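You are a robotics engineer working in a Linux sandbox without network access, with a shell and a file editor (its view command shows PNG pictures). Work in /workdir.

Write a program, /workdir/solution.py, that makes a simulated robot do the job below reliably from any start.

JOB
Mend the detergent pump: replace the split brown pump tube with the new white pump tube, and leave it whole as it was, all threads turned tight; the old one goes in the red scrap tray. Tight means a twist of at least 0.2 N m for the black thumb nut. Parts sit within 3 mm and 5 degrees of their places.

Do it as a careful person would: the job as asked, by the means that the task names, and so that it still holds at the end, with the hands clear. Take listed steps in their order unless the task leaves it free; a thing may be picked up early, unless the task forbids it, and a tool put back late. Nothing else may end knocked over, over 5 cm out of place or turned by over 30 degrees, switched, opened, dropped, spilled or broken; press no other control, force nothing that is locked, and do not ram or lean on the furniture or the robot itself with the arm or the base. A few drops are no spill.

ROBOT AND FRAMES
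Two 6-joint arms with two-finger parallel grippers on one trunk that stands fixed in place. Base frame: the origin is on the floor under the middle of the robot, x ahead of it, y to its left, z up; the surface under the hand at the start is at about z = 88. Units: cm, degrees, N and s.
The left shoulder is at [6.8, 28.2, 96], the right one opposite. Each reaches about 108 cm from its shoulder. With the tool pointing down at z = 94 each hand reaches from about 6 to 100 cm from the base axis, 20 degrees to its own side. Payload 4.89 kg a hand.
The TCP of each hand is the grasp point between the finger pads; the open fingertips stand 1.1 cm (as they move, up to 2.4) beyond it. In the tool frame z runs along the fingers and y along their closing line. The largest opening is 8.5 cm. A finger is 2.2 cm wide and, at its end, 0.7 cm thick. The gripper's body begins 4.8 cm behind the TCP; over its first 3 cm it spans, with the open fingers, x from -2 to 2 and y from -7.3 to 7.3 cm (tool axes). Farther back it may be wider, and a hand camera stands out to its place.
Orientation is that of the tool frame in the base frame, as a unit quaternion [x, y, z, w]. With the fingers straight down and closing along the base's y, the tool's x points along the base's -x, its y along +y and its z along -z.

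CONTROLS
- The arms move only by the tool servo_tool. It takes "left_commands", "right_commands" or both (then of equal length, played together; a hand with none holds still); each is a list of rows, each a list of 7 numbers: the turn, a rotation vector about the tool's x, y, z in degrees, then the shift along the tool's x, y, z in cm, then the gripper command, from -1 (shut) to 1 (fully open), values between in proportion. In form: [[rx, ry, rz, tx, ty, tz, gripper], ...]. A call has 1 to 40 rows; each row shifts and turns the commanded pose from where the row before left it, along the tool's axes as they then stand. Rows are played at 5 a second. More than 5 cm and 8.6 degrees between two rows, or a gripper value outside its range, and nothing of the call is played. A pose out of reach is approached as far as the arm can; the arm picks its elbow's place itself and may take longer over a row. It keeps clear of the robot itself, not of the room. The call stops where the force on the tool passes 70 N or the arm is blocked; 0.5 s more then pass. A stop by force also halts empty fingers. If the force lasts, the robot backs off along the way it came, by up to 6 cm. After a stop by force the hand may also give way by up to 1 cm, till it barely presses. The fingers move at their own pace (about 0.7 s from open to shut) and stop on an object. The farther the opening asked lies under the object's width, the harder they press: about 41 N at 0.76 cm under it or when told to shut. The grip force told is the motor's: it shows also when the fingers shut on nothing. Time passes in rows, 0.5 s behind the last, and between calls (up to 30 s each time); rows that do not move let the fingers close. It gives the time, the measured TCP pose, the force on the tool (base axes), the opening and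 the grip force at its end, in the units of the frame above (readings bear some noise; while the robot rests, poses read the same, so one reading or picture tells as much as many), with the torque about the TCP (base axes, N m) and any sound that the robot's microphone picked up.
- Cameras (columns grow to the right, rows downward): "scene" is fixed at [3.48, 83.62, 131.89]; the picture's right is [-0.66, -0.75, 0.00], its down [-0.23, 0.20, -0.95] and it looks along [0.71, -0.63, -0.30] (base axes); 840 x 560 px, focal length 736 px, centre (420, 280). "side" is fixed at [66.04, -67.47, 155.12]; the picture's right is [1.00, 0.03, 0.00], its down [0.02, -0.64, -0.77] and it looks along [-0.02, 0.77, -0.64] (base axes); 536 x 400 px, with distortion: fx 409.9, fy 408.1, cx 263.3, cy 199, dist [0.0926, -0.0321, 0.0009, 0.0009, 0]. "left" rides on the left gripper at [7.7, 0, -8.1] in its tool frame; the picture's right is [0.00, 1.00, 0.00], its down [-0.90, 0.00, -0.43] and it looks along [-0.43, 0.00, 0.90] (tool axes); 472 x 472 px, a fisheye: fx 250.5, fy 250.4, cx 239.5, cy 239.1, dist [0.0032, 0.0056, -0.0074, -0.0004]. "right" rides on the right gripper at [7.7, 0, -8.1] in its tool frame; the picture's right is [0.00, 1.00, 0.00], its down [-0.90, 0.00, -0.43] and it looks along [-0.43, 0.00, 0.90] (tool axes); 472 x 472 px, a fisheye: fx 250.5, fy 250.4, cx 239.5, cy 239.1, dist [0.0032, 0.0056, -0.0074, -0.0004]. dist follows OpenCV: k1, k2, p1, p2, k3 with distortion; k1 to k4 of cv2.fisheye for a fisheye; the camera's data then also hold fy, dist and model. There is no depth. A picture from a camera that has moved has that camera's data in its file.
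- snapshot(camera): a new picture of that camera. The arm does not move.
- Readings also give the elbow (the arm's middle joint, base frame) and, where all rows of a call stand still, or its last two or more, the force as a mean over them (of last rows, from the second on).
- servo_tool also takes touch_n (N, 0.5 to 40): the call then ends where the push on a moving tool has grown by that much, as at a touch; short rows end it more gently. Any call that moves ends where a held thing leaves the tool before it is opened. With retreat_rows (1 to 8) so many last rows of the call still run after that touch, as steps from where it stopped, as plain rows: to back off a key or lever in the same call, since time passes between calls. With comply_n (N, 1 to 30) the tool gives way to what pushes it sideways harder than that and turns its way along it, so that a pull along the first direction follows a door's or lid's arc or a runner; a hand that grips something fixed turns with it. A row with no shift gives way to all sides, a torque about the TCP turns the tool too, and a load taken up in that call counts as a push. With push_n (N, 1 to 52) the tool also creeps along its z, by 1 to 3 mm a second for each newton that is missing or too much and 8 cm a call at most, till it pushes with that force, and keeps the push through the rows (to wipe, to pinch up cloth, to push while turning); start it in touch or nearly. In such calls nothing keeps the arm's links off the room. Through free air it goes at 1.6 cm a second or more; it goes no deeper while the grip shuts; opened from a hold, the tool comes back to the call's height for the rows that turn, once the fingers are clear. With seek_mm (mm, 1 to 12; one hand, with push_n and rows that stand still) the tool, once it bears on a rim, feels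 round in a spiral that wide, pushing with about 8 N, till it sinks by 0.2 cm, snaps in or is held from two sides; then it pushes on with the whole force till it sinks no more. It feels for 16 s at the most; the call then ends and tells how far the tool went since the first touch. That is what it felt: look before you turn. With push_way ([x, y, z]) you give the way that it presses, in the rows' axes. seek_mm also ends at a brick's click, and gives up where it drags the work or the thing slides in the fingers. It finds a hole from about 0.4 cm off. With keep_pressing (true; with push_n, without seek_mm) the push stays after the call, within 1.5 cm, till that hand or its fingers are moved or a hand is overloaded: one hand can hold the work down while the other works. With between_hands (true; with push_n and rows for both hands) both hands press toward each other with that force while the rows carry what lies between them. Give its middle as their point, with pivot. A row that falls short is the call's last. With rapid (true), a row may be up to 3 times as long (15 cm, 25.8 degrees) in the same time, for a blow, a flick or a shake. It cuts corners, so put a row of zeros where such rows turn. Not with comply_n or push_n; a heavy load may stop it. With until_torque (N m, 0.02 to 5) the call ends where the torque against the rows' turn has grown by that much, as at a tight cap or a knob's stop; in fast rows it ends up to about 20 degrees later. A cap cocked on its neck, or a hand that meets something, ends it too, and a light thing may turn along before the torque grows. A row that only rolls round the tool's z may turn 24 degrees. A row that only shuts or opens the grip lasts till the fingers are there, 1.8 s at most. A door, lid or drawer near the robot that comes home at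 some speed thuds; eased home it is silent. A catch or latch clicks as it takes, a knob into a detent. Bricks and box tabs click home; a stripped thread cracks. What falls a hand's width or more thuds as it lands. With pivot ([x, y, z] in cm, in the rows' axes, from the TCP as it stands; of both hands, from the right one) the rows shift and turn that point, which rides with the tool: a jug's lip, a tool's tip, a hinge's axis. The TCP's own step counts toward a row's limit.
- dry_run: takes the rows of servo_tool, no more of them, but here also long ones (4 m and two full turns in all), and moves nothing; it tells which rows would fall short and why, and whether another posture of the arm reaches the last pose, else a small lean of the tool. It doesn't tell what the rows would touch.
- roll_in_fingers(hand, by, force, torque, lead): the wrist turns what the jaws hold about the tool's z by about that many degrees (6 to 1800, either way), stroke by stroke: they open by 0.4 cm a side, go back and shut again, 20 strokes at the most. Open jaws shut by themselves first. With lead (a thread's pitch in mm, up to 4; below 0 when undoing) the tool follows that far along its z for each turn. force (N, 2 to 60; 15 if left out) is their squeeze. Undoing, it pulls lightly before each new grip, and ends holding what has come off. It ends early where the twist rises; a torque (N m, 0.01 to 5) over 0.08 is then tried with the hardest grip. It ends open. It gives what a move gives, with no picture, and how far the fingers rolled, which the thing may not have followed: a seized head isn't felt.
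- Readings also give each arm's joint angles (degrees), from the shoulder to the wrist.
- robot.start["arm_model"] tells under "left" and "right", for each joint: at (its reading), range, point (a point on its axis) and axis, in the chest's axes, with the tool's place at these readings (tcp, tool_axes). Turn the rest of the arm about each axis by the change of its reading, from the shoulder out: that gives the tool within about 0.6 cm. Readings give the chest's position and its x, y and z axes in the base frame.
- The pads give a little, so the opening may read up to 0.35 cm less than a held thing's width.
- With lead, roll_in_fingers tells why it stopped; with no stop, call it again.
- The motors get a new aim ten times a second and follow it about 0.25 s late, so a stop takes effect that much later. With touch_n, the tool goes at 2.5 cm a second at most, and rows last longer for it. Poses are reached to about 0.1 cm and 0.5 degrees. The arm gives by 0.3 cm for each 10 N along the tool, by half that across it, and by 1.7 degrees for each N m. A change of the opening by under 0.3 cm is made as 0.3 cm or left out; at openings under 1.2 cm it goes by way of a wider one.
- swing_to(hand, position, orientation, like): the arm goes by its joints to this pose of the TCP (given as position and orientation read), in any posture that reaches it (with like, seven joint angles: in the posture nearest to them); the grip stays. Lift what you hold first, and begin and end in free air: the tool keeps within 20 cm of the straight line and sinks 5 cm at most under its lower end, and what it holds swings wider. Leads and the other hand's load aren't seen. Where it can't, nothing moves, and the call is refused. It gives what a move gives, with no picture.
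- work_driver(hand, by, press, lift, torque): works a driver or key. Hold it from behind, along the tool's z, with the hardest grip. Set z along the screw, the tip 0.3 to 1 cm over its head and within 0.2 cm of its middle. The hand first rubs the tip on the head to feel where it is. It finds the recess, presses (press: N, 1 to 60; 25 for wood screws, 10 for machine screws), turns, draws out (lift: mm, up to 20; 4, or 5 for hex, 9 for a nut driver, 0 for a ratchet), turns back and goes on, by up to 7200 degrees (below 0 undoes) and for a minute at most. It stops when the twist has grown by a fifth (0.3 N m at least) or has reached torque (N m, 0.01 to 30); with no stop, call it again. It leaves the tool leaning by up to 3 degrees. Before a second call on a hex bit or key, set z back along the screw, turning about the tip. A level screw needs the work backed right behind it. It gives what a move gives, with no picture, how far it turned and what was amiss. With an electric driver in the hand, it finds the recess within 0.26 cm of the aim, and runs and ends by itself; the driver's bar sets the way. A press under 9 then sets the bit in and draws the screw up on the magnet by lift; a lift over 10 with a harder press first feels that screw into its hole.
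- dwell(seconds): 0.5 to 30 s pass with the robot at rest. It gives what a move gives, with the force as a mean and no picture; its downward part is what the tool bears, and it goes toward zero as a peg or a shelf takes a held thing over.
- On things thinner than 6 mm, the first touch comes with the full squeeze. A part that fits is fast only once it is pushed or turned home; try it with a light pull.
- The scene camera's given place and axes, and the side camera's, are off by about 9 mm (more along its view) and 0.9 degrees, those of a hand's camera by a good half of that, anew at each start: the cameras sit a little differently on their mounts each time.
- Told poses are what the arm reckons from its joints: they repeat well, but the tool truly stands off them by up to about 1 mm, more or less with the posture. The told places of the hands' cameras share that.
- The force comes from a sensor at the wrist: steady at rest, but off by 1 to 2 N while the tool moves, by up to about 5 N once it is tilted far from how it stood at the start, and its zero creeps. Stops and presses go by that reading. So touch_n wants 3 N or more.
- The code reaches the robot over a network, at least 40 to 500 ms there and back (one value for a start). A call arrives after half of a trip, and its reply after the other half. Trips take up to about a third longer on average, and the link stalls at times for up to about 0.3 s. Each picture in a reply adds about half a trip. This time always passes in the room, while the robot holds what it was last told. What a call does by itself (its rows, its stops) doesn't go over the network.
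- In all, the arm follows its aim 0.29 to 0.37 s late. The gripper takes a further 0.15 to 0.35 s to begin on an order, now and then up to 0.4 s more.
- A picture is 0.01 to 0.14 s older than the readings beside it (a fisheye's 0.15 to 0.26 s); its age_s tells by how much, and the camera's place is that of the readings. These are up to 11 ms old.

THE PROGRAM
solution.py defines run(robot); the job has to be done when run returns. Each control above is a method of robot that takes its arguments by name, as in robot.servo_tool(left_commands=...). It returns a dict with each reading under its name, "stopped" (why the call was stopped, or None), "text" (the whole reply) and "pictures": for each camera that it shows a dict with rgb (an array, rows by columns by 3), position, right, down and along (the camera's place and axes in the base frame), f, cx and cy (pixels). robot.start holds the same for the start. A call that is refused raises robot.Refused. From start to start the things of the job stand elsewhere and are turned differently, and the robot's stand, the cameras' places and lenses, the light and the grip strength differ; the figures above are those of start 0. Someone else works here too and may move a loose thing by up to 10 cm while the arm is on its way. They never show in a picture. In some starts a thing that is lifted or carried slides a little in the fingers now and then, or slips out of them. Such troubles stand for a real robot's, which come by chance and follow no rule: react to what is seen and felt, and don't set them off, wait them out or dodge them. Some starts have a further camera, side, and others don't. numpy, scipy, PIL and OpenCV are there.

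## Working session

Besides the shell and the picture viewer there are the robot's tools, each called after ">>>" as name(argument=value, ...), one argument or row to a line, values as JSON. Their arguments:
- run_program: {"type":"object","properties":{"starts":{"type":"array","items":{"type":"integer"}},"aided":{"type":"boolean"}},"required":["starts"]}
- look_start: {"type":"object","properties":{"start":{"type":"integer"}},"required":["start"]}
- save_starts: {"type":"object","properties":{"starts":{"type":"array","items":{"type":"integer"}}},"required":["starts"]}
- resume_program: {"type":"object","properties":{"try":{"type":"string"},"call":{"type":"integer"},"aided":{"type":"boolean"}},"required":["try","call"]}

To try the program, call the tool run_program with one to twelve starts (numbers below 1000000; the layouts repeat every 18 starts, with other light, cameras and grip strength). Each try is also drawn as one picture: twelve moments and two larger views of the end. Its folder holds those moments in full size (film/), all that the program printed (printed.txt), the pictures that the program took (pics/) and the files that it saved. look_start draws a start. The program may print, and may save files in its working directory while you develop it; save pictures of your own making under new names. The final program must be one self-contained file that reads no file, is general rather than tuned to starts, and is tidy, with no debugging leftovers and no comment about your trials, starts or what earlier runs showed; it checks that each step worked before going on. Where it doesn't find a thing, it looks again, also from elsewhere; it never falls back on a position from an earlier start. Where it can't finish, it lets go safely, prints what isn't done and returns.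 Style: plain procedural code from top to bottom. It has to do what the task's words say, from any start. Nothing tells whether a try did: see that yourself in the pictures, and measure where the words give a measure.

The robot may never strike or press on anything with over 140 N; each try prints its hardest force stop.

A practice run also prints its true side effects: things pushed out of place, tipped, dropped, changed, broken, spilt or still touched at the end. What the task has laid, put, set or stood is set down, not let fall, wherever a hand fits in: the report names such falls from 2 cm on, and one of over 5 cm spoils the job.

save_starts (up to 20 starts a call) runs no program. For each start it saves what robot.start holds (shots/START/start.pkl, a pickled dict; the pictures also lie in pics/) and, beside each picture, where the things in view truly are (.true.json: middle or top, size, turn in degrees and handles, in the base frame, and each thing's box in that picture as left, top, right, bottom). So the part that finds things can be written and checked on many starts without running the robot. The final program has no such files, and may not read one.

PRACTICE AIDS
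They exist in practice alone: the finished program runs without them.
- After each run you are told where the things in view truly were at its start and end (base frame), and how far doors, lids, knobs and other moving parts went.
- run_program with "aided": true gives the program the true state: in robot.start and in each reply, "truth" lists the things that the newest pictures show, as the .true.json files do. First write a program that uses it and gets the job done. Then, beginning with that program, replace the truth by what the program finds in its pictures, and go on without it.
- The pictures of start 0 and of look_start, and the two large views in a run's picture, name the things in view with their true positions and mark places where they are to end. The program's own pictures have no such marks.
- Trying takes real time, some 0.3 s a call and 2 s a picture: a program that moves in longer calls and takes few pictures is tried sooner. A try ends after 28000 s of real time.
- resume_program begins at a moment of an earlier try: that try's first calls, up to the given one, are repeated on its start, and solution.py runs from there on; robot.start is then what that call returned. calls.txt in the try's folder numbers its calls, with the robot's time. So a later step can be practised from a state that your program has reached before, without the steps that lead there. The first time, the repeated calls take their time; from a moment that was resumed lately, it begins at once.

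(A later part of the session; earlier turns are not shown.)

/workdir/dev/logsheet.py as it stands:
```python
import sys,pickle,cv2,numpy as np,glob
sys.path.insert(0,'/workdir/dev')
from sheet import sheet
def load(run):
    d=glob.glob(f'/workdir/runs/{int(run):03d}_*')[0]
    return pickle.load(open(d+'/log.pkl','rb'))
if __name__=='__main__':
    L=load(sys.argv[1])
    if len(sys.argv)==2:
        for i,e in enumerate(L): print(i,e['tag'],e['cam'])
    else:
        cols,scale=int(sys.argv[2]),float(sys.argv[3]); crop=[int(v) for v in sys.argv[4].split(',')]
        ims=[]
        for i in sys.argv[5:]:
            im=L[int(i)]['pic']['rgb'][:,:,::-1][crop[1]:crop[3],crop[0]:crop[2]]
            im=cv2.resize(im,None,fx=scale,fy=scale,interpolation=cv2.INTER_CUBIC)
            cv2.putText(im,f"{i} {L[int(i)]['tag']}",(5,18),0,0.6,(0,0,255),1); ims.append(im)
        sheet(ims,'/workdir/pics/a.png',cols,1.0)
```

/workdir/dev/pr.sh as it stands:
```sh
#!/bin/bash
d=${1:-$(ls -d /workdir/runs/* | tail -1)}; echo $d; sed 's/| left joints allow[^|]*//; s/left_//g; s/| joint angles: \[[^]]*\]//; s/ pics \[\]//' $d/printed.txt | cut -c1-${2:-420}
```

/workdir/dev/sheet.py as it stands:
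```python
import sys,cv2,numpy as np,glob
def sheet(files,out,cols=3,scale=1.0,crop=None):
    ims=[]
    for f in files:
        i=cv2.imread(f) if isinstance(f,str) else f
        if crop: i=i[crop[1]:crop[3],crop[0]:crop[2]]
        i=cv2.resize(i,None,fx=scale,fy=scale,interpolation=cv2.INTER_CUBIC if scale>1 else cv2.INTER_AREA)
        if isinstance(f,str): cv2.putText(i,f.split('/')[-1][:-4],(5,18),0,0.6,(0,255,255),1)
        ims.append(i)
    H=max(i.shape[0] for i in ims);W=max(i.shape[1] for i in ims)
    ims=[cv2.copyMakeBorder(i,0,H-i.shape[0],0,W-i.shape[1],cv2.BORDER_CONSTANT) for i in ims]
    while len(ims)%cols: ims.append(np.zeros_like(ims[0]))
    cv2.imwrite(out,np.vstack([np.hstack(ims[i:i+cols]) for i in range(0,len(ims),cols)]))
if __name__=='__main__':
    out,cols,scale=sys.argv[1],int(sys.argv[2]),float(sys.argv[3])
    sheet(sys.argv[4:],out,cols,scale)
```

>>> resume_program(
  try="006_start0",
  call=168,
  aided=true,
)

```text
start 0: the program ran to its end; ended at 559 s after 77 calls; force stops 0; side effects: none; picture: runs/009_start0/film.png
truly, at the start (base frame, cm): detergent pump middle [68.1, 15.8, 92.5], turned -89.0 degrees; new white pump tube middle [64.7, 39.8, 90.5], turned 101.0 degrees; pump rotor middle [70.3, 15.8, 94.8], turned -89.0 degrees; clear pump cover middle [70.3, 15.8, 96.3], turned -89.0 degrees; black thumb nut middle [70.2, 21.0, 96.3], turned -89.0 degrees; black thumb nut middle [70.4, 10.6, 96.3], turned -89.0 degrees; split brown pump tube middle [69.0, 15.8, 94.9], turned -89.0 degrees; red scrap tray top [72.9, -19.1, 88.4], turned -120.0 degrees; red scrap tray middle [72.9, -19.1, 89.4], turned -120.0 degrees; spoon drawer middle [49.6, -10.0, 73.7], slid to 0.0 (shut 0.0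, open 36.8); spares board middle [71.7, 35.9, 88.4], turned -119.0 degrees
truly, at the end (base frame, cm): detergent pump middle [68.1, 15.8, 92.5], turned -89.0 degrees; new white pump tube middle [64.7, 39.8, 90.5], turned 101.0 degrees; pump rotor middle [48.0, 37.0, 89.6], turned -90.0 degrees; clear pump cover middle [50.0, 7.9, 89.1], turned -89.0 degrees; black thumb nut middle [52.1, 28.0, 88.7], turned -90.0 degrees; black thumb nut middle [52.1, 22.0, 88.7], turned 8.0 degrees; split brown pump tube middle [65.0, -4.6, 89.7], turned -87.0 degrees; red scrap tray top [72.9, -19.1, 88.4], turned -120.0 degrees; coffee cup middle [91.8, 10.3, 91.3], turned -148.0 degrees; spares board middle [71.7, 35.9, 88.4], turned -119.0 degrees; cutlery pot middle [102.5, 11.0, 94.5], turned -90.0 degrees; red scrap tray middle [72.9, -19.1, 89.4], turned -120.0 degrees; soup bowl middle [97.5, -4.5, 90.7], turned 64.0 degrees; spoon drawer middle [49.6, -10.0, 73.7], slid to 0.0 (shut 0.0, open 36.8); detergent pump leaflet middle [97.0, 44.2, 101.3], turned -93.0 degrees
truly, parts that move: spoon drawer slides from 0 (shut) to 368 (open) mm: 0 at the start, 0 to 0 on the way, 0 at the end; fork drawer slides from 0 (shut) to 368 (open) mm: 0 at the start, 0 to 0 on the way, 0 at the end
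each, approached as far as the arm can: row 1 (row 1: the arm would meet the other arm; short by 3.5 cm and 0.0 degrees) dt1
servo {'touch_n': 3} t515 p[58.15, -4.36, 102.88] yaw-0.1 lean(-0.1,0.3) F[0.1, 0.7, 0.2] T[-0.08, 0.02, 0.03] op2.19 g41  dt6
servo  t516 p[58.15, -4.36, 102.88] yaw-0.2 lean(-0.1,0.3) F[-0.02, 0.71, 0.3] T[-0.08, -0.01, 0.02] op3.75 g0 heard: thud dt2
servo  t517 p[58.18, -4.37, 108.91] yaw-0.1 lean(0.0,0.3) F[-0.4, 0.1, -0.6] T[-0.01, -0.06, 0.01] op3.75 g0  dt1
servo  t518 p[58.21, -4.42, 112.86] yaw-0.1 lean(-0.1,0.3) F[0.8, 0.4, -0.3] T[-0.05, 0.1, 0.03] op3.75 g0  dt1
      T [([65.0, -4.6, 89.7], -87.0, 0)]
servo  t520 p[72.5, 16.41, 112.99] yaw0.8 lean(-0.1,0.1) F[-0.8, 0.4, 0.4] T[-0.04, -0.13, 0.0] op8.52 g0  dt3
servo  t523 p[68.91, 41.13, 113.12] yaw10.7 lean(0.1,0.4) F[-0.5, 0.2, 0.0] T[-0.01, -0.07, 0.02] op3.84 g0  dt3
servo {'touch_n': 5} t527 p[68.89, 41.12, 104.79] yaw10.6 lean(0.1,0.2) F[-0.3, 0.4, -0.1] T[-0.04, -0.05, 0.03] op3.84 g0  dt5
servo  t528 p[68.89, 41.12, 104.8] yaw10.6 lean(0.1,0.2) F[-0.3, 0.23, 0.04] T[-0.02, -0.04, 0.04] op0.00 g34  dt1
servo  t529 p[68.94, 41.15, 107.85] yaw10.6 lean(0.1,0.2) F[-0.1, 0.6, 0.2] T[-0.07, -0.02, 0.01] op0.00 g33  dt1
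servo  t530 p[68.89, 41.13, 114.81] yaw10.6 lean(0.1,0.2) F[0.4, 0.6, -0.3] T[-0.08, 0.04, 0.01] op0.00 g33  dt1
servo  t534 p[64.9, 16.3, 114.06] yaw-90.2 lean(0.2,-0.0) F[0.1, 0.9, -0.2] T[-0.11, 0.01, 0.03] op0.00 g33  dt3
servo  t536 p[64.93, 16.33, 114.05] yaw-179.3 lean(0.2,0.2) F[0.1, 0.5, -0.2] T[-0.07, 0.02, 0.01] op0.00 g33  dt3
servo  t537 p[64.92, 16.34, 111.7] yaw-179.2 lean(0.2,0.2) F[-0.4, 0.7, 0.7] T[-0.08, -0.05, 0.03] op0.00 g33  dt2
      T [([64.7, 39.8, 90.5], 101.0, 0)]
new white pump tube offset [0.18 0.6 ] -> above seat 11.70 xy [0.17 0.59] F [0.5, 0.5, 0.0] [([64.7, 39.8, 90.5], 101.0, 0)] [68.1, 15.8, 92.5]
servo {'touch_n': 5} t550 p[64.96, 16.32, 108.83] yaw-179.2 lean(0.2,0.2) F[-1.1, 0.8, 0.0] T[-0.1, -0.15, 0.02] op0.00 g33  dt7
servo  t552 p[64.96, 16.31, 108.83] yaw-179.2 lean(0.2,0.2) F[-0.91, 0.95, 0.01] T[-0.13, -0.14, 0.02] op3.81 g0  dt2
servo  t553 p[64.95, 16.31, 114.13] yaw-179.1 lean(0.2,0.2) F[-0.4, 0.2, -0.6] T[-0.01, -0.06, 0.01] op3.81 g0  dt1
      T [([64.7, 39.8, 90.5], 101.0, 0)]
servo  t556 p[64.93, 16.31, 114.15] yaw-90.1 lean(-0.1,0.4) F[-0.4, 0.2, -0.1] T[-0.02, -0.06, 0.01] op3.81 g0  dt2
servo  t559 p[72.4, 16.38, 114.13] yaw0.8 lean(-0.2,0.2) F[-0.6, 0.8, 0.0] T[-0.12, -0.08, 0.02] op3.81 g0  dt2
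```

```bash
cd /workdir; dev/pr.sh "" 190 | head -22
```

```text
/workdir/runs/009_start0
servo  t436 p[64.8, 15.74, 101.03] yaw1.0 lean(0.2,0.1) F[0.0, 0.5, 1.2] T[-0.05, -0.01, 0.03] op3.84 g0  dt1
servo {'touch_n': 5} t438 p[64.81, 15.78, 97.08] yaw1.0 lean(0.2,0.1) F[-0.3, 0.5, 0.3] T[-0.07, -0.06, 0.03] op3.84 g0  dt2
servo  t439 p[64.81, 15.78, 97.08] yaw1.0 lean(0.2,0.1) F[-0.47, 0.63, 0.28] T[-0.1, -0.08, 0.02] op2.19 g40  dt1
servo  t441 p[64.79, 15.75, 97.58] yaw1.0 lean(0.2,0.1) F[-0.2, 0.1, -0.5] T[-0.01, -0.04, 0.02] op2.19 g40  dt2
servo  t442 p[64.78, 15.77, 98.08] yaw1.0 lean(0.2,0.1) F[0.2, 0.7, -0.3] T[-0.08, 0.01, 0.0] op2.19 g41  dt2
servo  t444 p[64.78, 15.78, 100.6] yaw1.0 lean(0.2,0.1) F[-0.1, 0.4, -0.3] T[-0.05, -0.02, 0.0] op2.19 g40  dt2
      T [([68.9, 15.9, 98.4], -89.0, 0)]
split brown pump tube offset [-0.    0.05] -> above seat -0.03 xy [0.05 0.04] F [-0.4, 0.4, 1.0] [([69.0, 15.9, 94.9], -89.0, 0)] [68.1, 15.8, 92.5]
split brown pump tube offset [0.13 0.04] -> above seat 1.98 xy [0.12 0.03] F [-0.4, -0.2, 0.9] [([69.1, 15.9, 96.9], -89.0, 0)] [68.1, 15.8, 92.5]
split brown pump tube offset [-0.12  0.03] -> above seat 0.87 xy [-0.15  0.03] F [0.1, 0.2, 1.4] [([68.8, 15.9, 95.8], -89.0, 0)] [68.1, 15.8, 92.5]
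split brown pump tube offset [-0.07  0.12] -> above seat 0.00 xy [0.04 0.12] F [-0.4, 0.0, 0.6] [([69.0, 16.0, 94.9], -89.0, 0)] [68.1, 15.8, 92.5]
split brown pump tube offset [0.19 0.04] -> above seat 1.98 xy [0.16 0.06] F [-0.8, 0.3, 1.2] [([69.1, 15.9, 96.9], -89.0, 0)] [68.1, 15.8, 92.5]
split brown pump tube offset [-0.21  0.05] -> above seat 0.88 xy [-0.21  0.06] F [0.6, 0.2, 1.4] [([68.7, 15.9, 95.8], -89.0, 0)] [68.1, 15.8, 92.5]
split brown pump tube offset [-0.01  0.29] -> above seat 0.00 xy [-0.04  0.16] F [-0.7, -1.4, 0.4] [([68.9, 16.0, 94.9], -89.0, 0)] [68.1, 15.8, 92.5]
split brown pump tube offset [-0.05 -0.21] -> above seat 0.01 xy [-0.   -0.16] F [0.4, 1.3, 1.0] [([69.0, 15.7, 94.9], -89.0, 0)] [68.1, 15.8, 92.5]
split brown pump tube offset [-0.02  0.09] -> above seat -0.02 xy [0.05 0.08] F [0.1, 0.3, 0.1] [([69.0, 15.9, 94.9], -89.0, 0)] [68.1, 15.8, 92.5]
servo  t508 p[64.79, 15.82, 102.99] yaw0.9 lean(0.1,0.2) F[0.3, 0.2, 0.2] T[-0.02, 0.03, 0.02] op2.19 g41  dt2
servo  t510 p[58.12, -4.4, 102.87] yaw-0.2 lean(-0.1,0.5) F[0.6, 0.1, 0.3] T[-0.01, 0.09, 0.03] op2.19 g41 left hand out of reach, approached as far as the arm can: row 6 (row 6: the arm wou
servo  t511 p[58.15, -4.36, 102.88] yaw-0.2 lean(-0.1,0.5) F[-0.1, 0.8, 0.1] T[-0.1, 0.0, 0.03] op2.19 g41 left hand out of reach, approached as far as the arm can: row 1 (row 1: the arm wou
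servo {'touch_n': 3} t515 p[58.15, -4.36, 102.88] yaw-0.1 lean(-0.1,0.3) F[0.1, 0.7, 0.2] T[-0.08, 0.02, 0.03] op2.19 g41  dt6
servo  t516 p[58.15, -4.36, 102.88] yaw-0.2 lean(-0.1,0.3) F[-0.02, 0.71, 0.3] T[-0.08, -0.01, 0.02] op3.75 g0 heard: thud dt2
```

```bash
cd /workdir; ls; ls dev runs; cat dev/base.py dev/base2.py
```

```text
dev
pics
runs
shots
solution.py
start0
dev:
base.py
base2.py
bundle.npy
bundle.pkl
bundle.py
e1.py
e2.py
e3.py
e4.py
e5.py
e6.py
e7.py
logsheet.py
pr.sh
reach.py
sheet.py
tools_ov.py
vis0.py

runs:
002_start0
003_start0
004_start0
005_start0
006_start0
008_start1
009_start0
import numpy as np, cv2, pickle, time
from scipy.spatial.transform import Rotation as Rot

def down(yaw, pitch=0.0):
    return Rot.from_euler('z', yaw, degrees=True) * Rot.from_quat([0, 1, 0, 0]) * Rot.from_euler('y', pitch, degrees=True)

class S: pass
def init(robot):
    S.r = robot; S.last = robot.start; S.grip = {'left': 1.0, 'right': 1.0}; S.n = 0; S.log=[]
    for h in S.grip:
        if robot.start[h+'_grip_force']>1: S.grip[h]=-1.0
        else: S.grip[h]=min(1.0,robot.start[h+'_opening']/4.25-1)
def pose(h):
    return np.array(S.last[h + '_position'], float), Rot.from_quat(S.last[h + '_orientation'])
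def rows_to(p0, R0, p1, R1, g, step=4.0, turn=8.0):
    rv = (R0.inv() * R1).as_rotvec()
    n = max(1, int(np.ceil(max(np.linalg.norm(p1 - p0) / step, np.degrees(np.linalg.norm(rv)) / turn))))
    out = []
    for i in range(n):
        R = R0 * Rot.from_rotvec(rv * i / n)
        out.append([*np.degrees(rv / n), *R.inv().apply((p1 - p0) / n), g])
    return [[float(v) for v in r] for r in out]
def call(name, show=True, **kw):
    t=time.time()
    r = getattr(S.r, name)(**kw)
    if 'left_position' in r: S.last = r
    h=kw.get('hand') or ('right' if 'right_commands' in kw else 'left')
    if show and S.verbose: print(name[:5], {k:v for k,v in kw.items() if 'commands' not in k} or '', brief(r,h), 'dt%.0f'%(time.time()-t))
    return r
def brief(r,h):
    R=Rot.from_quat(r[h+'_orientation']); x=R.apply([-1,0,0]); z=R.apply([0,0,1])
    extra=[l for l in r['text'].split('\n') if not l.startswith(('clock','chest','left_','right_','left joints','right joints'))]
    return 't%.0f p%s yaw%.1f lean(%.1f,%.1f) F%s T%s op%.2f g%.0f %s'%(r['clock'],r[h+'_position'],np.degrees(np.arctan2(x[1],x[0])),*np.degrees(z[:2]),r.get(h+'_mean force',r[h+'_force']),r[h+'_wrist_torque'],r[h+'_opening'],r[h+'_grip_force'],'; '.join(extra)[:200])
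S.verbose=True
S.other='right_'
def go(h, p, R=None, g=None, step=4.0, show=True, **kw):
    p0, R0 = pose(h)
    if R is None: R = R0
    if g is not None: S.grip[h] = g
    rows = rows_to(p0, R0, np.array(p, float), R, S.grip[h], step)
    for i in range(0, len(rows), 40):
        r = call('servo_tool', show=show, **{h + '_commands': rows[i:i + 40]}, **kw)
    return r
def gcmd(w): return float(np.clip(w/4.25-1,-1,1))
def grip(h,g,n=1,**kw):
    S.grip[h]=g
    return call('servo_tool', **{h + '_commands': [[0,0,0,0,0,0,g]]*n}, **kw)
def snap(cam, tag=''):
    r = S.r.snapshot(camera=cam)
    S.log.append(dict(tag=tag,cam=cam,pic=r['pictures'][cam],reading={k:v for k,v in S.last.items() if k not in('pictures',)},truth=r.get('truth')))
    pickle.dump(S.log,open('log.pkl','wb'))
    return r
def truth(name, r=None):
    return [t for t in (r or S.r.start)['truth'] if t['name']==name and 'centre' in t]
def here(h='left'): return pose(h)[0]
def rel(d,h='left',**kw): return go(h,here(h)+np.array(d,float),**kw)
def yaw_of(h='left'):
    x=pose(h)[1].apply([-1,0,0]); return np.degrees(np.arctan2(x[1],x[0]))
def roll(by,lead=0.0,h='left',step=24,**kw):
    n=int(np.ceil(abs(by)/step))
    return call('servo_tool',**{h+'_commands':[[0,0,by/n,0,0,lead*by/360/n,S.grip[h]]]*n},**kw)
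def T(name,r=None): print('      T',[(t['centre'],t['yaw'],t['tilt']) for t in truth(name,r or S.last)])
def aim(cam_pos,target):
    z=np.array(target,float)-cam_pos; z/=np.linalg.norm(z)
    right=np.cross([0,0,1.],z); right/=np.linalg.norm(right); dn=np.cross(z,right)
    C=np.stack([right,dn,z],1); Ct=np.array([[0,-0.9026,-0.4305],[1,0,0],[0,-0.4305,0.9026]])
    R=Rot.from_matrix(C@Ct.T)
    return np.array(cam_pos)-R.apply([7.7,0,-8.1]),R
S.cmd={}
def sync(h='left'): S.cmd[h]=pose(h)
def go(h, p, R=None, g=None, step=4.0, show=True, **kw):
    if h not in S.cmd: sync(h)
    p0, R0 = S.cmd[h]; p=np.array(p,float)
    if R is None: R = R0
    if g is not None: S.grip[h] = g
    rows = rows_to(p0, R0, p, R, S.grip[h], step)
    for i in range(0, len(rows), 40):
        r = call('servo_tool', show=show, **{h + '_commands': rows[i:i + 40]}, **kw)
    S.cmd[h]=(p,R)
    if r['stopped']:
        d=(p-p0)/np.linalg.norm(p-p0); S.cmd[h]=(p0+d*((pose(h)[0]-p0)@d),R)
    return r
def rel(d,h='left',**kw):
    if h not in S.cmd: sync(h)
    return go(h,S.cmd[h][0]+np.array(d,float),**kw)
def trials(name,c,ztop,zseat,offs,yaw=1):
    for d in offs:
        go('left',[c[0]+d[0],c[1]+d[1],ztop+1],down(yaw),show=False); r=go('left',[c[0]+d[0],c[1]+d[1],ztop],down(yaw),show=False); e=pose('left')[0][:2]-c
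        r=go('left',[c[0]+d[0],c[1]+d[1],zseat-0.3],step=0.15,touch_n=5,show=False)
        p=pose('left')[0]
        print(name,'offset',e.round(2),'-> above seat %.2f'%(p[2]-zseat),'xy',(p[:2]-c).round(2),'F',r['left_force'],[(t['centre'],t['yaw'],t['tilt']) for t in truth(name,r)][-1:],truth('detergent pump',r)[0]['centre'])
        go('left',[c[0]+d[0],c[1]+d[1],ztop],step=0.5,show=False)
```

```bash
cd /workdir; cat dev/vis0.py; cat dev/bundle.py
```

```text
import numpy as np, cv2
from scipy.spatial.transform import Rotation as Rot
from scipy.optimize import least_squares
MOUNT=np.eye(4); MOUNT[:3,:3]=Rot.from_matrix([[0,-0.9026,-0.4305],[1,0,0],[0,-0.4305,0.9026]]).as_matrix(); MOUNT[:3,3]=[7.7,0,-8.1]
def frame(p=(0,0,0),rv=(0,0,0)):
    T=np.eye(4); T[:3,:3]=Rot.from_rotvec(rv,degrees=True).as_matrix(); T[:3,3]=p; return T
def ap(T,P): return P@T[:3,:3].T+T[:3,3]
inv=np.linalg.inv
def cam_told(pic):
    T=np.eye(4); T[:3,:3]=Rot.from_matrix(np.stack([pic['right'],pic['down'],pic['along']],1)).as_matrix(); T[:3,3]=pic['position']; return T
def project(pic,P):
    r=np.hypot(P[...,0],P[...,1])+1e-9; th=np.arctan2(r,P[...,2]); k=pic['dist']; t2=th*th
    d=th*(1+t2*(k[0]+t2*(k[1]+t2*(k[2]+t2*k[3]))))/r
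    return np.stack([pic['cx']+pic['f']*d*P[...,0],pic['cy']+pic['fy']*d*P[...,1]],-1)
def seg(a,b,n,r=0.):
    a,b=np.array(a,float),np.array(b,float); t=(np.arange(n)+.5)/n
    P=a+t[:,None]*(b-a); D=np.tile((b-a)/np.linalg.norm(b-a),(n,1))
    e=np.c_[P,D,np.full(n,r)]
    return e if r==0 else np.r_[e,e*[1,1,1,1,1,1,-1]]
def arc(x,y,z,R,n,a0=0,a1=360,r=0.):
    a=np.radians(a0+(a1-a0)*(np.arange(n)+.5)/n)
    e=np.c_[x+R*np.cos(a),y+R*np.sin(a),np.full(n,z),-np.sin(a),np.cos(a),0*a,np.full(n,r)]
    return e if r==0 else np.r_[e,e*[1,1,1,1,1,1,-1]]
def box(lo,hi,n,r=0.):
    lo,hi=np.array(lo,float)+r,np.array(hi,float)-r; E=[]
    for ax in range(3):
        for i in (0,1):
            for j in (0,1):
                a=lo.copy(); a[(ax+1)%3]=(lo,hi)[i][(ax+1)%3]; a[(ax+2)%3]=(lo,hi)[j][(ax+2)%3]; b=a.copy(); b[ax]=hi[ax]
                if n[ax]: E.append(seg(a,b,n[ax],r))
    def sdf(P):
        q=np.abs(P-(lo+hi)/2)-(hi-lo)/2
        return np.linalg.norm(np.maximum(q,0),axis=-1)+np.minimum(q.max(-1),0)-r
    return np.concatenate(E),sdf
def post(x,y,R,z0,z1,n,m):
    E=[arc(x,y,z0,R,n),arc(x,y,z1,R,n)] if n else []
    if m: E.append(seg((x,y,z0),(x,y,z1),m,R))
    return np.concatenate(E),lambda P:np.maximum(np.hypot(P[...,0]-x,P[...,1]-y)-R,np.abs(P[...,2]-(z0+z1)/2)-(z1-z0)/2)
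def urad(P): return np.hypot(P[...,0],np.maximum(P[...,1],0))
def uline(R,y0,z,r=0.):
    return np.r_[arc(0,0,z,R,24,0,180,r),seg((R,y0,z),(R,0,z),8,r),seg((-R,y0,z),(-R,0,z),8,r)]
def wall(Ri,Ro,y0,z0,z1):
    E=[uline(R,y0,z) for R in (Ri,Ro) for z in (z0,z1)]+[seg((s*Ri,y0,z1),(s*Ro,y0,z1),2) for s in(-1,1)]
    return np.concatenate(E),lambda P:np.maximum.reduce([np.abs(urad(P)-(Ri+Ro)/2)-(Ro-Ri)/2,y0-P[...,1],np.abs(P[...,2]-(z0+z1)/2)-(z1-z0)/2])
def hose(R,y0,z,r):
    return uline(R,y0,z,r),lambda P:np.maximum(np.hypot(urad(P)-R,P[...,2]-z)-r,y0-P[...,1])
def barb(x,y0,y1,z,r):
    return np.r_[seg((x,y0,z),(x,y1,z),3,r)],lambda P:np.maximum(np.hypot(P[...,0]-x,P[...,2]-z)-r,np.abs(P[...,1]-(y0+y1)/2)-(y1-y0)/2)
def shape(prims,clear=False):
    return dict(edges=np.concatenate([p[0] for p in prims]),solids=[p[1] for p in prims],clear=clear)
def outline(E,C):
    "C: camera pose in part frame -> points, second points"
    P,D,r=E[:,:3],E[:,3:6],E[:,6:]
    v=P-C[:3,3]; n=np.cross(D,v); d=np.linalg.norm(n,axis=1,keepdims=True)+1e-9; n/=d
    s=np.clip(r/d,-.9,.9)
    return P+r*(n*np.sqrt(1-s*s)-s*np.cross(n,D))
def hidden(P,eye,solids,steps=np.r_[0.,0.08,0.16,np.arange(.3,9,.2)]):
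    d=eye-P; d/=np.linalg.norm(d,axis=1,keepdims=True)
    Q=P[:,None]+d[:,None]*steps[:,None]; h=np.zeros(len(P),bool)
    for s in solids: h|=(s(Q)<-0.015).any(1)
    return h
def gripper(w):
    def sdf(P):
        x,y,z=np.abs(P[...,0]),np.abs(P[...,1]),P[...,2]
        tip=2.3-5.7*(1-np.sqrt(1-((w/2-.62)/5.7)**2))
        f=np.maximum.reduce([x-1.35,w/2-.2-y,y-w/2-1.7,z-tip-.25])
        l=np.maximum.reduce([x-2.1,w/2-.3-y,y-7.6,z-tip+3.4])
        return np.minimum.reduce([f,l,np.maximum(x-3,z+4.5)])
    return sdf
def measure(img,uv,nrm,reach,thr=3.0):
    s=np.arange(-reach-1.5,reach+1.6,0.5); tan=nrm[:,::-1]*[1,-1]
    prof=0
    for t in (-1.2,0,1.2):
        q=(uv[:,None]+nrm[:,None]*s[:,None]+t*tan[:,None]).astype(np.float32)
        prof=prof+cv2.remap(img,q[...,0],q[...,1],cv2.INTER_LINEAR)/3
    g=np.linalg.norm(prof[:,2:]-prof[:,:-2],axis=-1)/np.sqrt(3)
    g=(g[:,2:]+2*g[:,1:-1]+g[:,:-2])/4; s=s[2:-2]
    a,b,c=g[:,:-2],g[:,1:-1],g[:,2:]
    at=s[1:-1]+0.25*(a-c)/np.minimum(a-2*b+c,-1e-6)
    sc=np.where((b>=a)&(b>c)&(b>thr),np.sqrt(b)*np.exp(-.5*(s[1:-1]/(reach*.6))**2),0)
    i=sc.argmax(1);k=np.arange(len(uv))
    return np.where(sc[k,i]>0,at[k,i],np.nan),b[k,i]
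def draw(pic,uv,res=None,nrm=None,sc=4,box=None):
    im=cv2.resize(pic['rgb'][:,:,::-1],None,fx=sc,fy=sc,interpolation=cv2.INTER_CUBIC)
    for i,p in enumerate(uv):
        col=(0,0,255) if res is None or not abs(res[i])<1 else (0,255,0)
        q=(p+.5)*sc-.5
        if nrm is None: cv2.circle(im,tuple(int(round(v*16)) for v in q),16,col,-1,cv2.LINE_AA,4)
        else:
            t=nrm[i,::-1]*[1,-1]*sc*0.7
            cv2.line(im,tuple(int(round(v*16)) for v in q-t),tuple(int(round(v*16)) for v in q+t),col,1,cv2.LINE_AA,4)
    if box is None:
        c=(uv.max(0)+uv.min(0))/2;h=(uv.max(0)-uv.min(0)).max()/2+8; box=np.clip([c[0]-h,c[1]-h,c[0]+h,c[1]+h],0,472).astype(int)
    return im[box[1]*sc:box[3]*sc,box[0]*sc:box[2]*sc]
import sys,pickle,json; sys.path.insert(0,'/workdir/dev')
from vis0 import *
from logsheet import load
from sheet import sheet
np.set_printoptions(precision=3,suppress=True,linewidth=200)
D0=dict(bx=6.6,by0=-10.,by1=5.6,bz0=0.3,br=0.3,Ri=3.7,Ro=4.4,wy=-4.6,wz=7.2,px=5.2,pr=0.75,sr=0.28,lx0=1.0,lx1=2.1,ly0=-7.1,ly1=-6.3,lz=6.0,hr=0.3,hz=7.7,
  tR=3.0,tr=0.5,tz=0.6,gx=4.0,gy0=-6.1,gy1=-4.9,gz=1.3,ax=1.15,ay0=-6.1,ay1=-4.9,az=3.4,ar=0.1,bar=0.42,
  nR=1.35,nz0=0.35,nh=0.3,cx=6.4,cy0=-4.6,cy1=4.6,cz=0.4,kR=1.6,chr=0.35,uR=0.95,uh=0.42,mx=3.3,my=0.7,mz0=1.3,mz1=1.7,oR=0.6,ox=1.65)
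def shapes(d):
    globals().update(d)
    S={}
    S['pump']=shape([box((-bx,by0,bz0),(bx,by1,5.2),(24,28,4),br),wall(Ri,Ro,wy,5.2,wz),post(0,0,hr,5.2,hz,0,4)]+
        [p for s in(-1,1) for p in (post(s*px,0,pr,5.2,wz,12,4),post(s*px,0,sr,wz,9.0,0,4),box((min(s*lx0,s*lx1),ly0,5.2),(max(s*lx0,s*lx1),ly1,lz),(3,2,0)))])
    S['tube']=shape([hose(tR,gy1,tz,tr),box((-gx,gy0,0),(gx,gy1,gz),(16,3,2)),box((-ax,ay0,gz-.2),(ax,ay1,az),(5,3,4),ar)]+[barb(s*tR,-7.5,gy0,tz,bar) for s in(-1,1)])
    S['nut']=shape([post(0,0,nR,nz0,1.5,28,3),(arc(0,0,1.5,nh,8),lambda P:P[...,0]*0+1)])
    S['cover']=shape([(np.r_[seg((-cx,cy0,cz),(cx,cy0,cz),24),seg((-cx,cy1,cz),(cx,cy1,cz),24),seg((-cx,cy0,cz),(-cx,cy1,cz),18),seg((cx,cy0,cz),(cx,cy1,cz),18),arc(0,0,2.2,kR,20),arc(px,0,cz,chr,8),arc(-px,0,cz,chr,8)],lambda P:P[...,0]*0+1)])
    S['rotor']=shape([post(0,0,uR,0,3.2,20,5),(arc(0,0,3.2,uh,10),lambda P:P[...,0]*0+1),box((-mx,-my,mz0),(mx,my,mz1),(16,4,0))]+[post(s*ox,0,oR,0,mz0,10,2) for s in(-1,1)])
    return S
# observations: (entry, [(shape, pose key)])
L2,L6=load(2),load(6)
P={'pumpA':[70.3,15.8,-89],'pumpB':[70.3,15.86,-89],'tubeA':[70.3,15.8,-89],'tubeB':[70.3,15.86,-89],'tubeC':[70.3,15.86,-89],'new':[63.42,39.55,101],'nutA':[70.2,21.0,0],'nutB':[70.4,10.6,0],'coverA':[70.3,15.8,-89],'coverB':[70.3,15.86,-89],'coverT':[50,7.9,-89],'rotorB':[70.3,15.86,-89],'rotorT':[48,37,-90],'nutC':[52.1,28,0],'nutD':[52.1,22,0]}
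Z={'pump':88,'tube':93.2,'new':88.8,'nutA':95.6,'nutB':95.6,'nutC':88,'nutD':88,'coverA':95.2,'coverB':95.2,'coverT':88,'rotorB':93.2,'rotorT':88}
def kind(k): return 'tube' if k=='new' else k[:-1]
V=[(L2[i],['pumpA','tubeA','nutA','nutB','coverA']) for i in (0,1,2,3,4,5)]+[(L2[i],['new']) for i in (6,7,8,9,10)]
V+=[(L6[i],['pumpB','tubeB','coverB']) for i in (1,2,3,4)]+[(L6[i],['pumpB','tubeB','rotorB']) for i in (10,11,12,13)]+[(L6[i],['pumpB','tubeC']) for i in (19,20,21)]
V+=[(L6[8],['coverT']),(L6[9],['coverT','nutC','nutD']),(L6[17],['rotorT','nutC']),(L6[18],['rotorT','nutC','nutD'])]
keys=list(P); dk=list(D0)
x=np.r_[np.zeros(6),np.concatenate([P[k] for k in keys]),[D0[k] for k in dk],np.zeros(6*len(V))]
x0=x.copy(); nP=6+3*len(keys); nD=nP+len(dk)
try: x[:nD]=np.load('/workdir/dev/bundle.npy')[:nD]
except Exception: pass
def unpack(x):
    poses={k:frame((x[6+3*i],x[7+3*i],Z.get(k,Z.get(kind(k)))),(0,0,x[8+3*i])) for i,k in enumerate(keys)}
    return frame(x[:3],x[3:6]),poses,shapes(dict(zip(dk,x[nP:nD])))
def told(e):
    C=cam_told(e['pic'])
    if 'tool' in sys.argv:
        T=C@inv(MOUNT); T[:3,3]=e['reading']['left_position']; C=T@MOUNT
    return C
def cam(e,K,j,x): return told(e)@K@frame(x[nD+6*j:nD+6*j+3],x[nD+6*j+3:nD+6*j+6])
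def collect(x,reach,pics=None):
    K,poses,S=unpack(x); O=[]
    for j,(e,ks) in enumerate(V):
        pic=e['pic']; img=pic['rgb'].astype(np.float32); C=cam(e,K,j,x); U=[]
        for k in ks:
            Cl=inv(poses[k])@C; E=S[kind(k)]['edges']; Pp=outline(E,Cl); W=ap(poses[k],Pp)
            hid=np.zeros(len(E),bool)
            for k2 in ks: hid|=hidden(ap(inv(poses[k2]),W),ap(inv(poses[k2]),C[:3,3]),S[kind(k2)]['solids'])
            Tl=C@inv(K)@inv(MOUNT)
            hid|=hidden(ap(inv(Tl),W),ap(inv(Tl),C[:3,3]),[gripper(e['reading']['left_opening'])],np.arange(0,35,.3))
            uv=project(pic,ap(inv(Cl),Pp)); t=project(pic,ap(inv(Cl),Pp+.05*E[:,3:6]))-uv; ln=np.linalg.norm(t,axis=1); n=t[:,::-1]*[1,-1]/ln[:,None]
            ok=~hid&(np.abs(uv-236).max(1)<228)&(np.linalg.norm(uv-240,axis=1)<250)&(ln>0.15)
            d,g=measure(img,uv[ok],n[ok],reach); U.append((uv[ok],d,n[ok]))
            f=np.isfinite(d); idx=np.flatnonzero(ok)[f]
            O.append((j,k,idx,uv[idx]+n[idx]*d[f,None],n[idx]))
        if pics is not None: pics.append(cv2.resize(draw(pic,*[np.concatenate(u) for u in zip(*U)]),(800,800),interpolation=cv2.INTER_AREA))
    return O
def resid(x,O,c):
    K,poses,S=unpack(x); R=[]
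    for j,k,idx,q,n in O:
        Cl=inv(poses[k])@cam(V[j][0],K,j,x)
        R.append(((project(V[j][0]['pic'],ap(inv(Cl),outline(S[kind(k)]['edges'][idx],Cl)))-q)*n).sum(1))
    return R
def step(x,O,c,free):
    r=np.concatenate(resid(x,O,c)); w=1/(1+(r/c)**2)
    J=np.zeros((len(r),len(x)))
    for i in free:
        y=x.copy();y[i]+=1e-4
        if i<nD: J[:,i]=(np.concatenate(resid(y,O,c))-r)/1e-4
    if free[-1]>=nD:
        view=np.concatenate([np.full(len(o[2]),o[0]) for o in O])
        for a in range(6):
            y=x.copy();y[nD+a::6]+=1e-4; dj=(np.concatenate(resid(y,O,c))-r)/1e-4
            J[np.arange(len(r)),nD+a+6*view]=dj
    sig=np.r_[[.5]*3,[.6]*3,[.3,.3,2]*len(keys),[.2]*len(dk),([.03]*3+[.08]*3)*len(V)]
    J=J[:,free]; H=J.T@(J*w[:,None])+np.diag(1/sig[free]**2); g=J.T@(w*r)+((x-x0)/sig**2)[free]
    y=x.copy(); y[free]-=np.linalg.solve(H,g); print('rms',np.sqrt((w*r*r).sum()/w.sum()),'in',(abs(r)<1).mean(),y[:6]); return y
if __name__=='__main__':
    if 'fresh' in sys.argv:
        x=x0.copy(); x[:6]=[-.36,-.53,-.45,0,-.36,-.58]
        for reach in (6,5,4): x=step(x,collect(x,reach),reach/3,list(range(6)))
        for reach in (5,4,4): x=step(x,collect(x,reach),reach/3,list(range(nP)))
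    for reach in (4,4,3,3,2.5,2,2,2,2,2,2,2,2,2): x=step(x,collect(x,reach),reach/3,list(range(len(x))))
    np.save('/workdir/dev/bundle.npy',x)
    print({k:x[6+3*i:9+3*i].round(2).tolist() for i,k in enumerate(keys)}); print({k:round(float(v),2) for k,v in zip(dk,x[nP:nD])}); print(x[nD:].reshape(-1,6).std(0))
    pics=[];collect(x,2,pics); pickle.dump(pics,open('/workdir/dev/bundle.pkl','wb'))
    sheet([pics[i] for i in (1,7,15,20)],'/workdir/pics/a.png',2)
```

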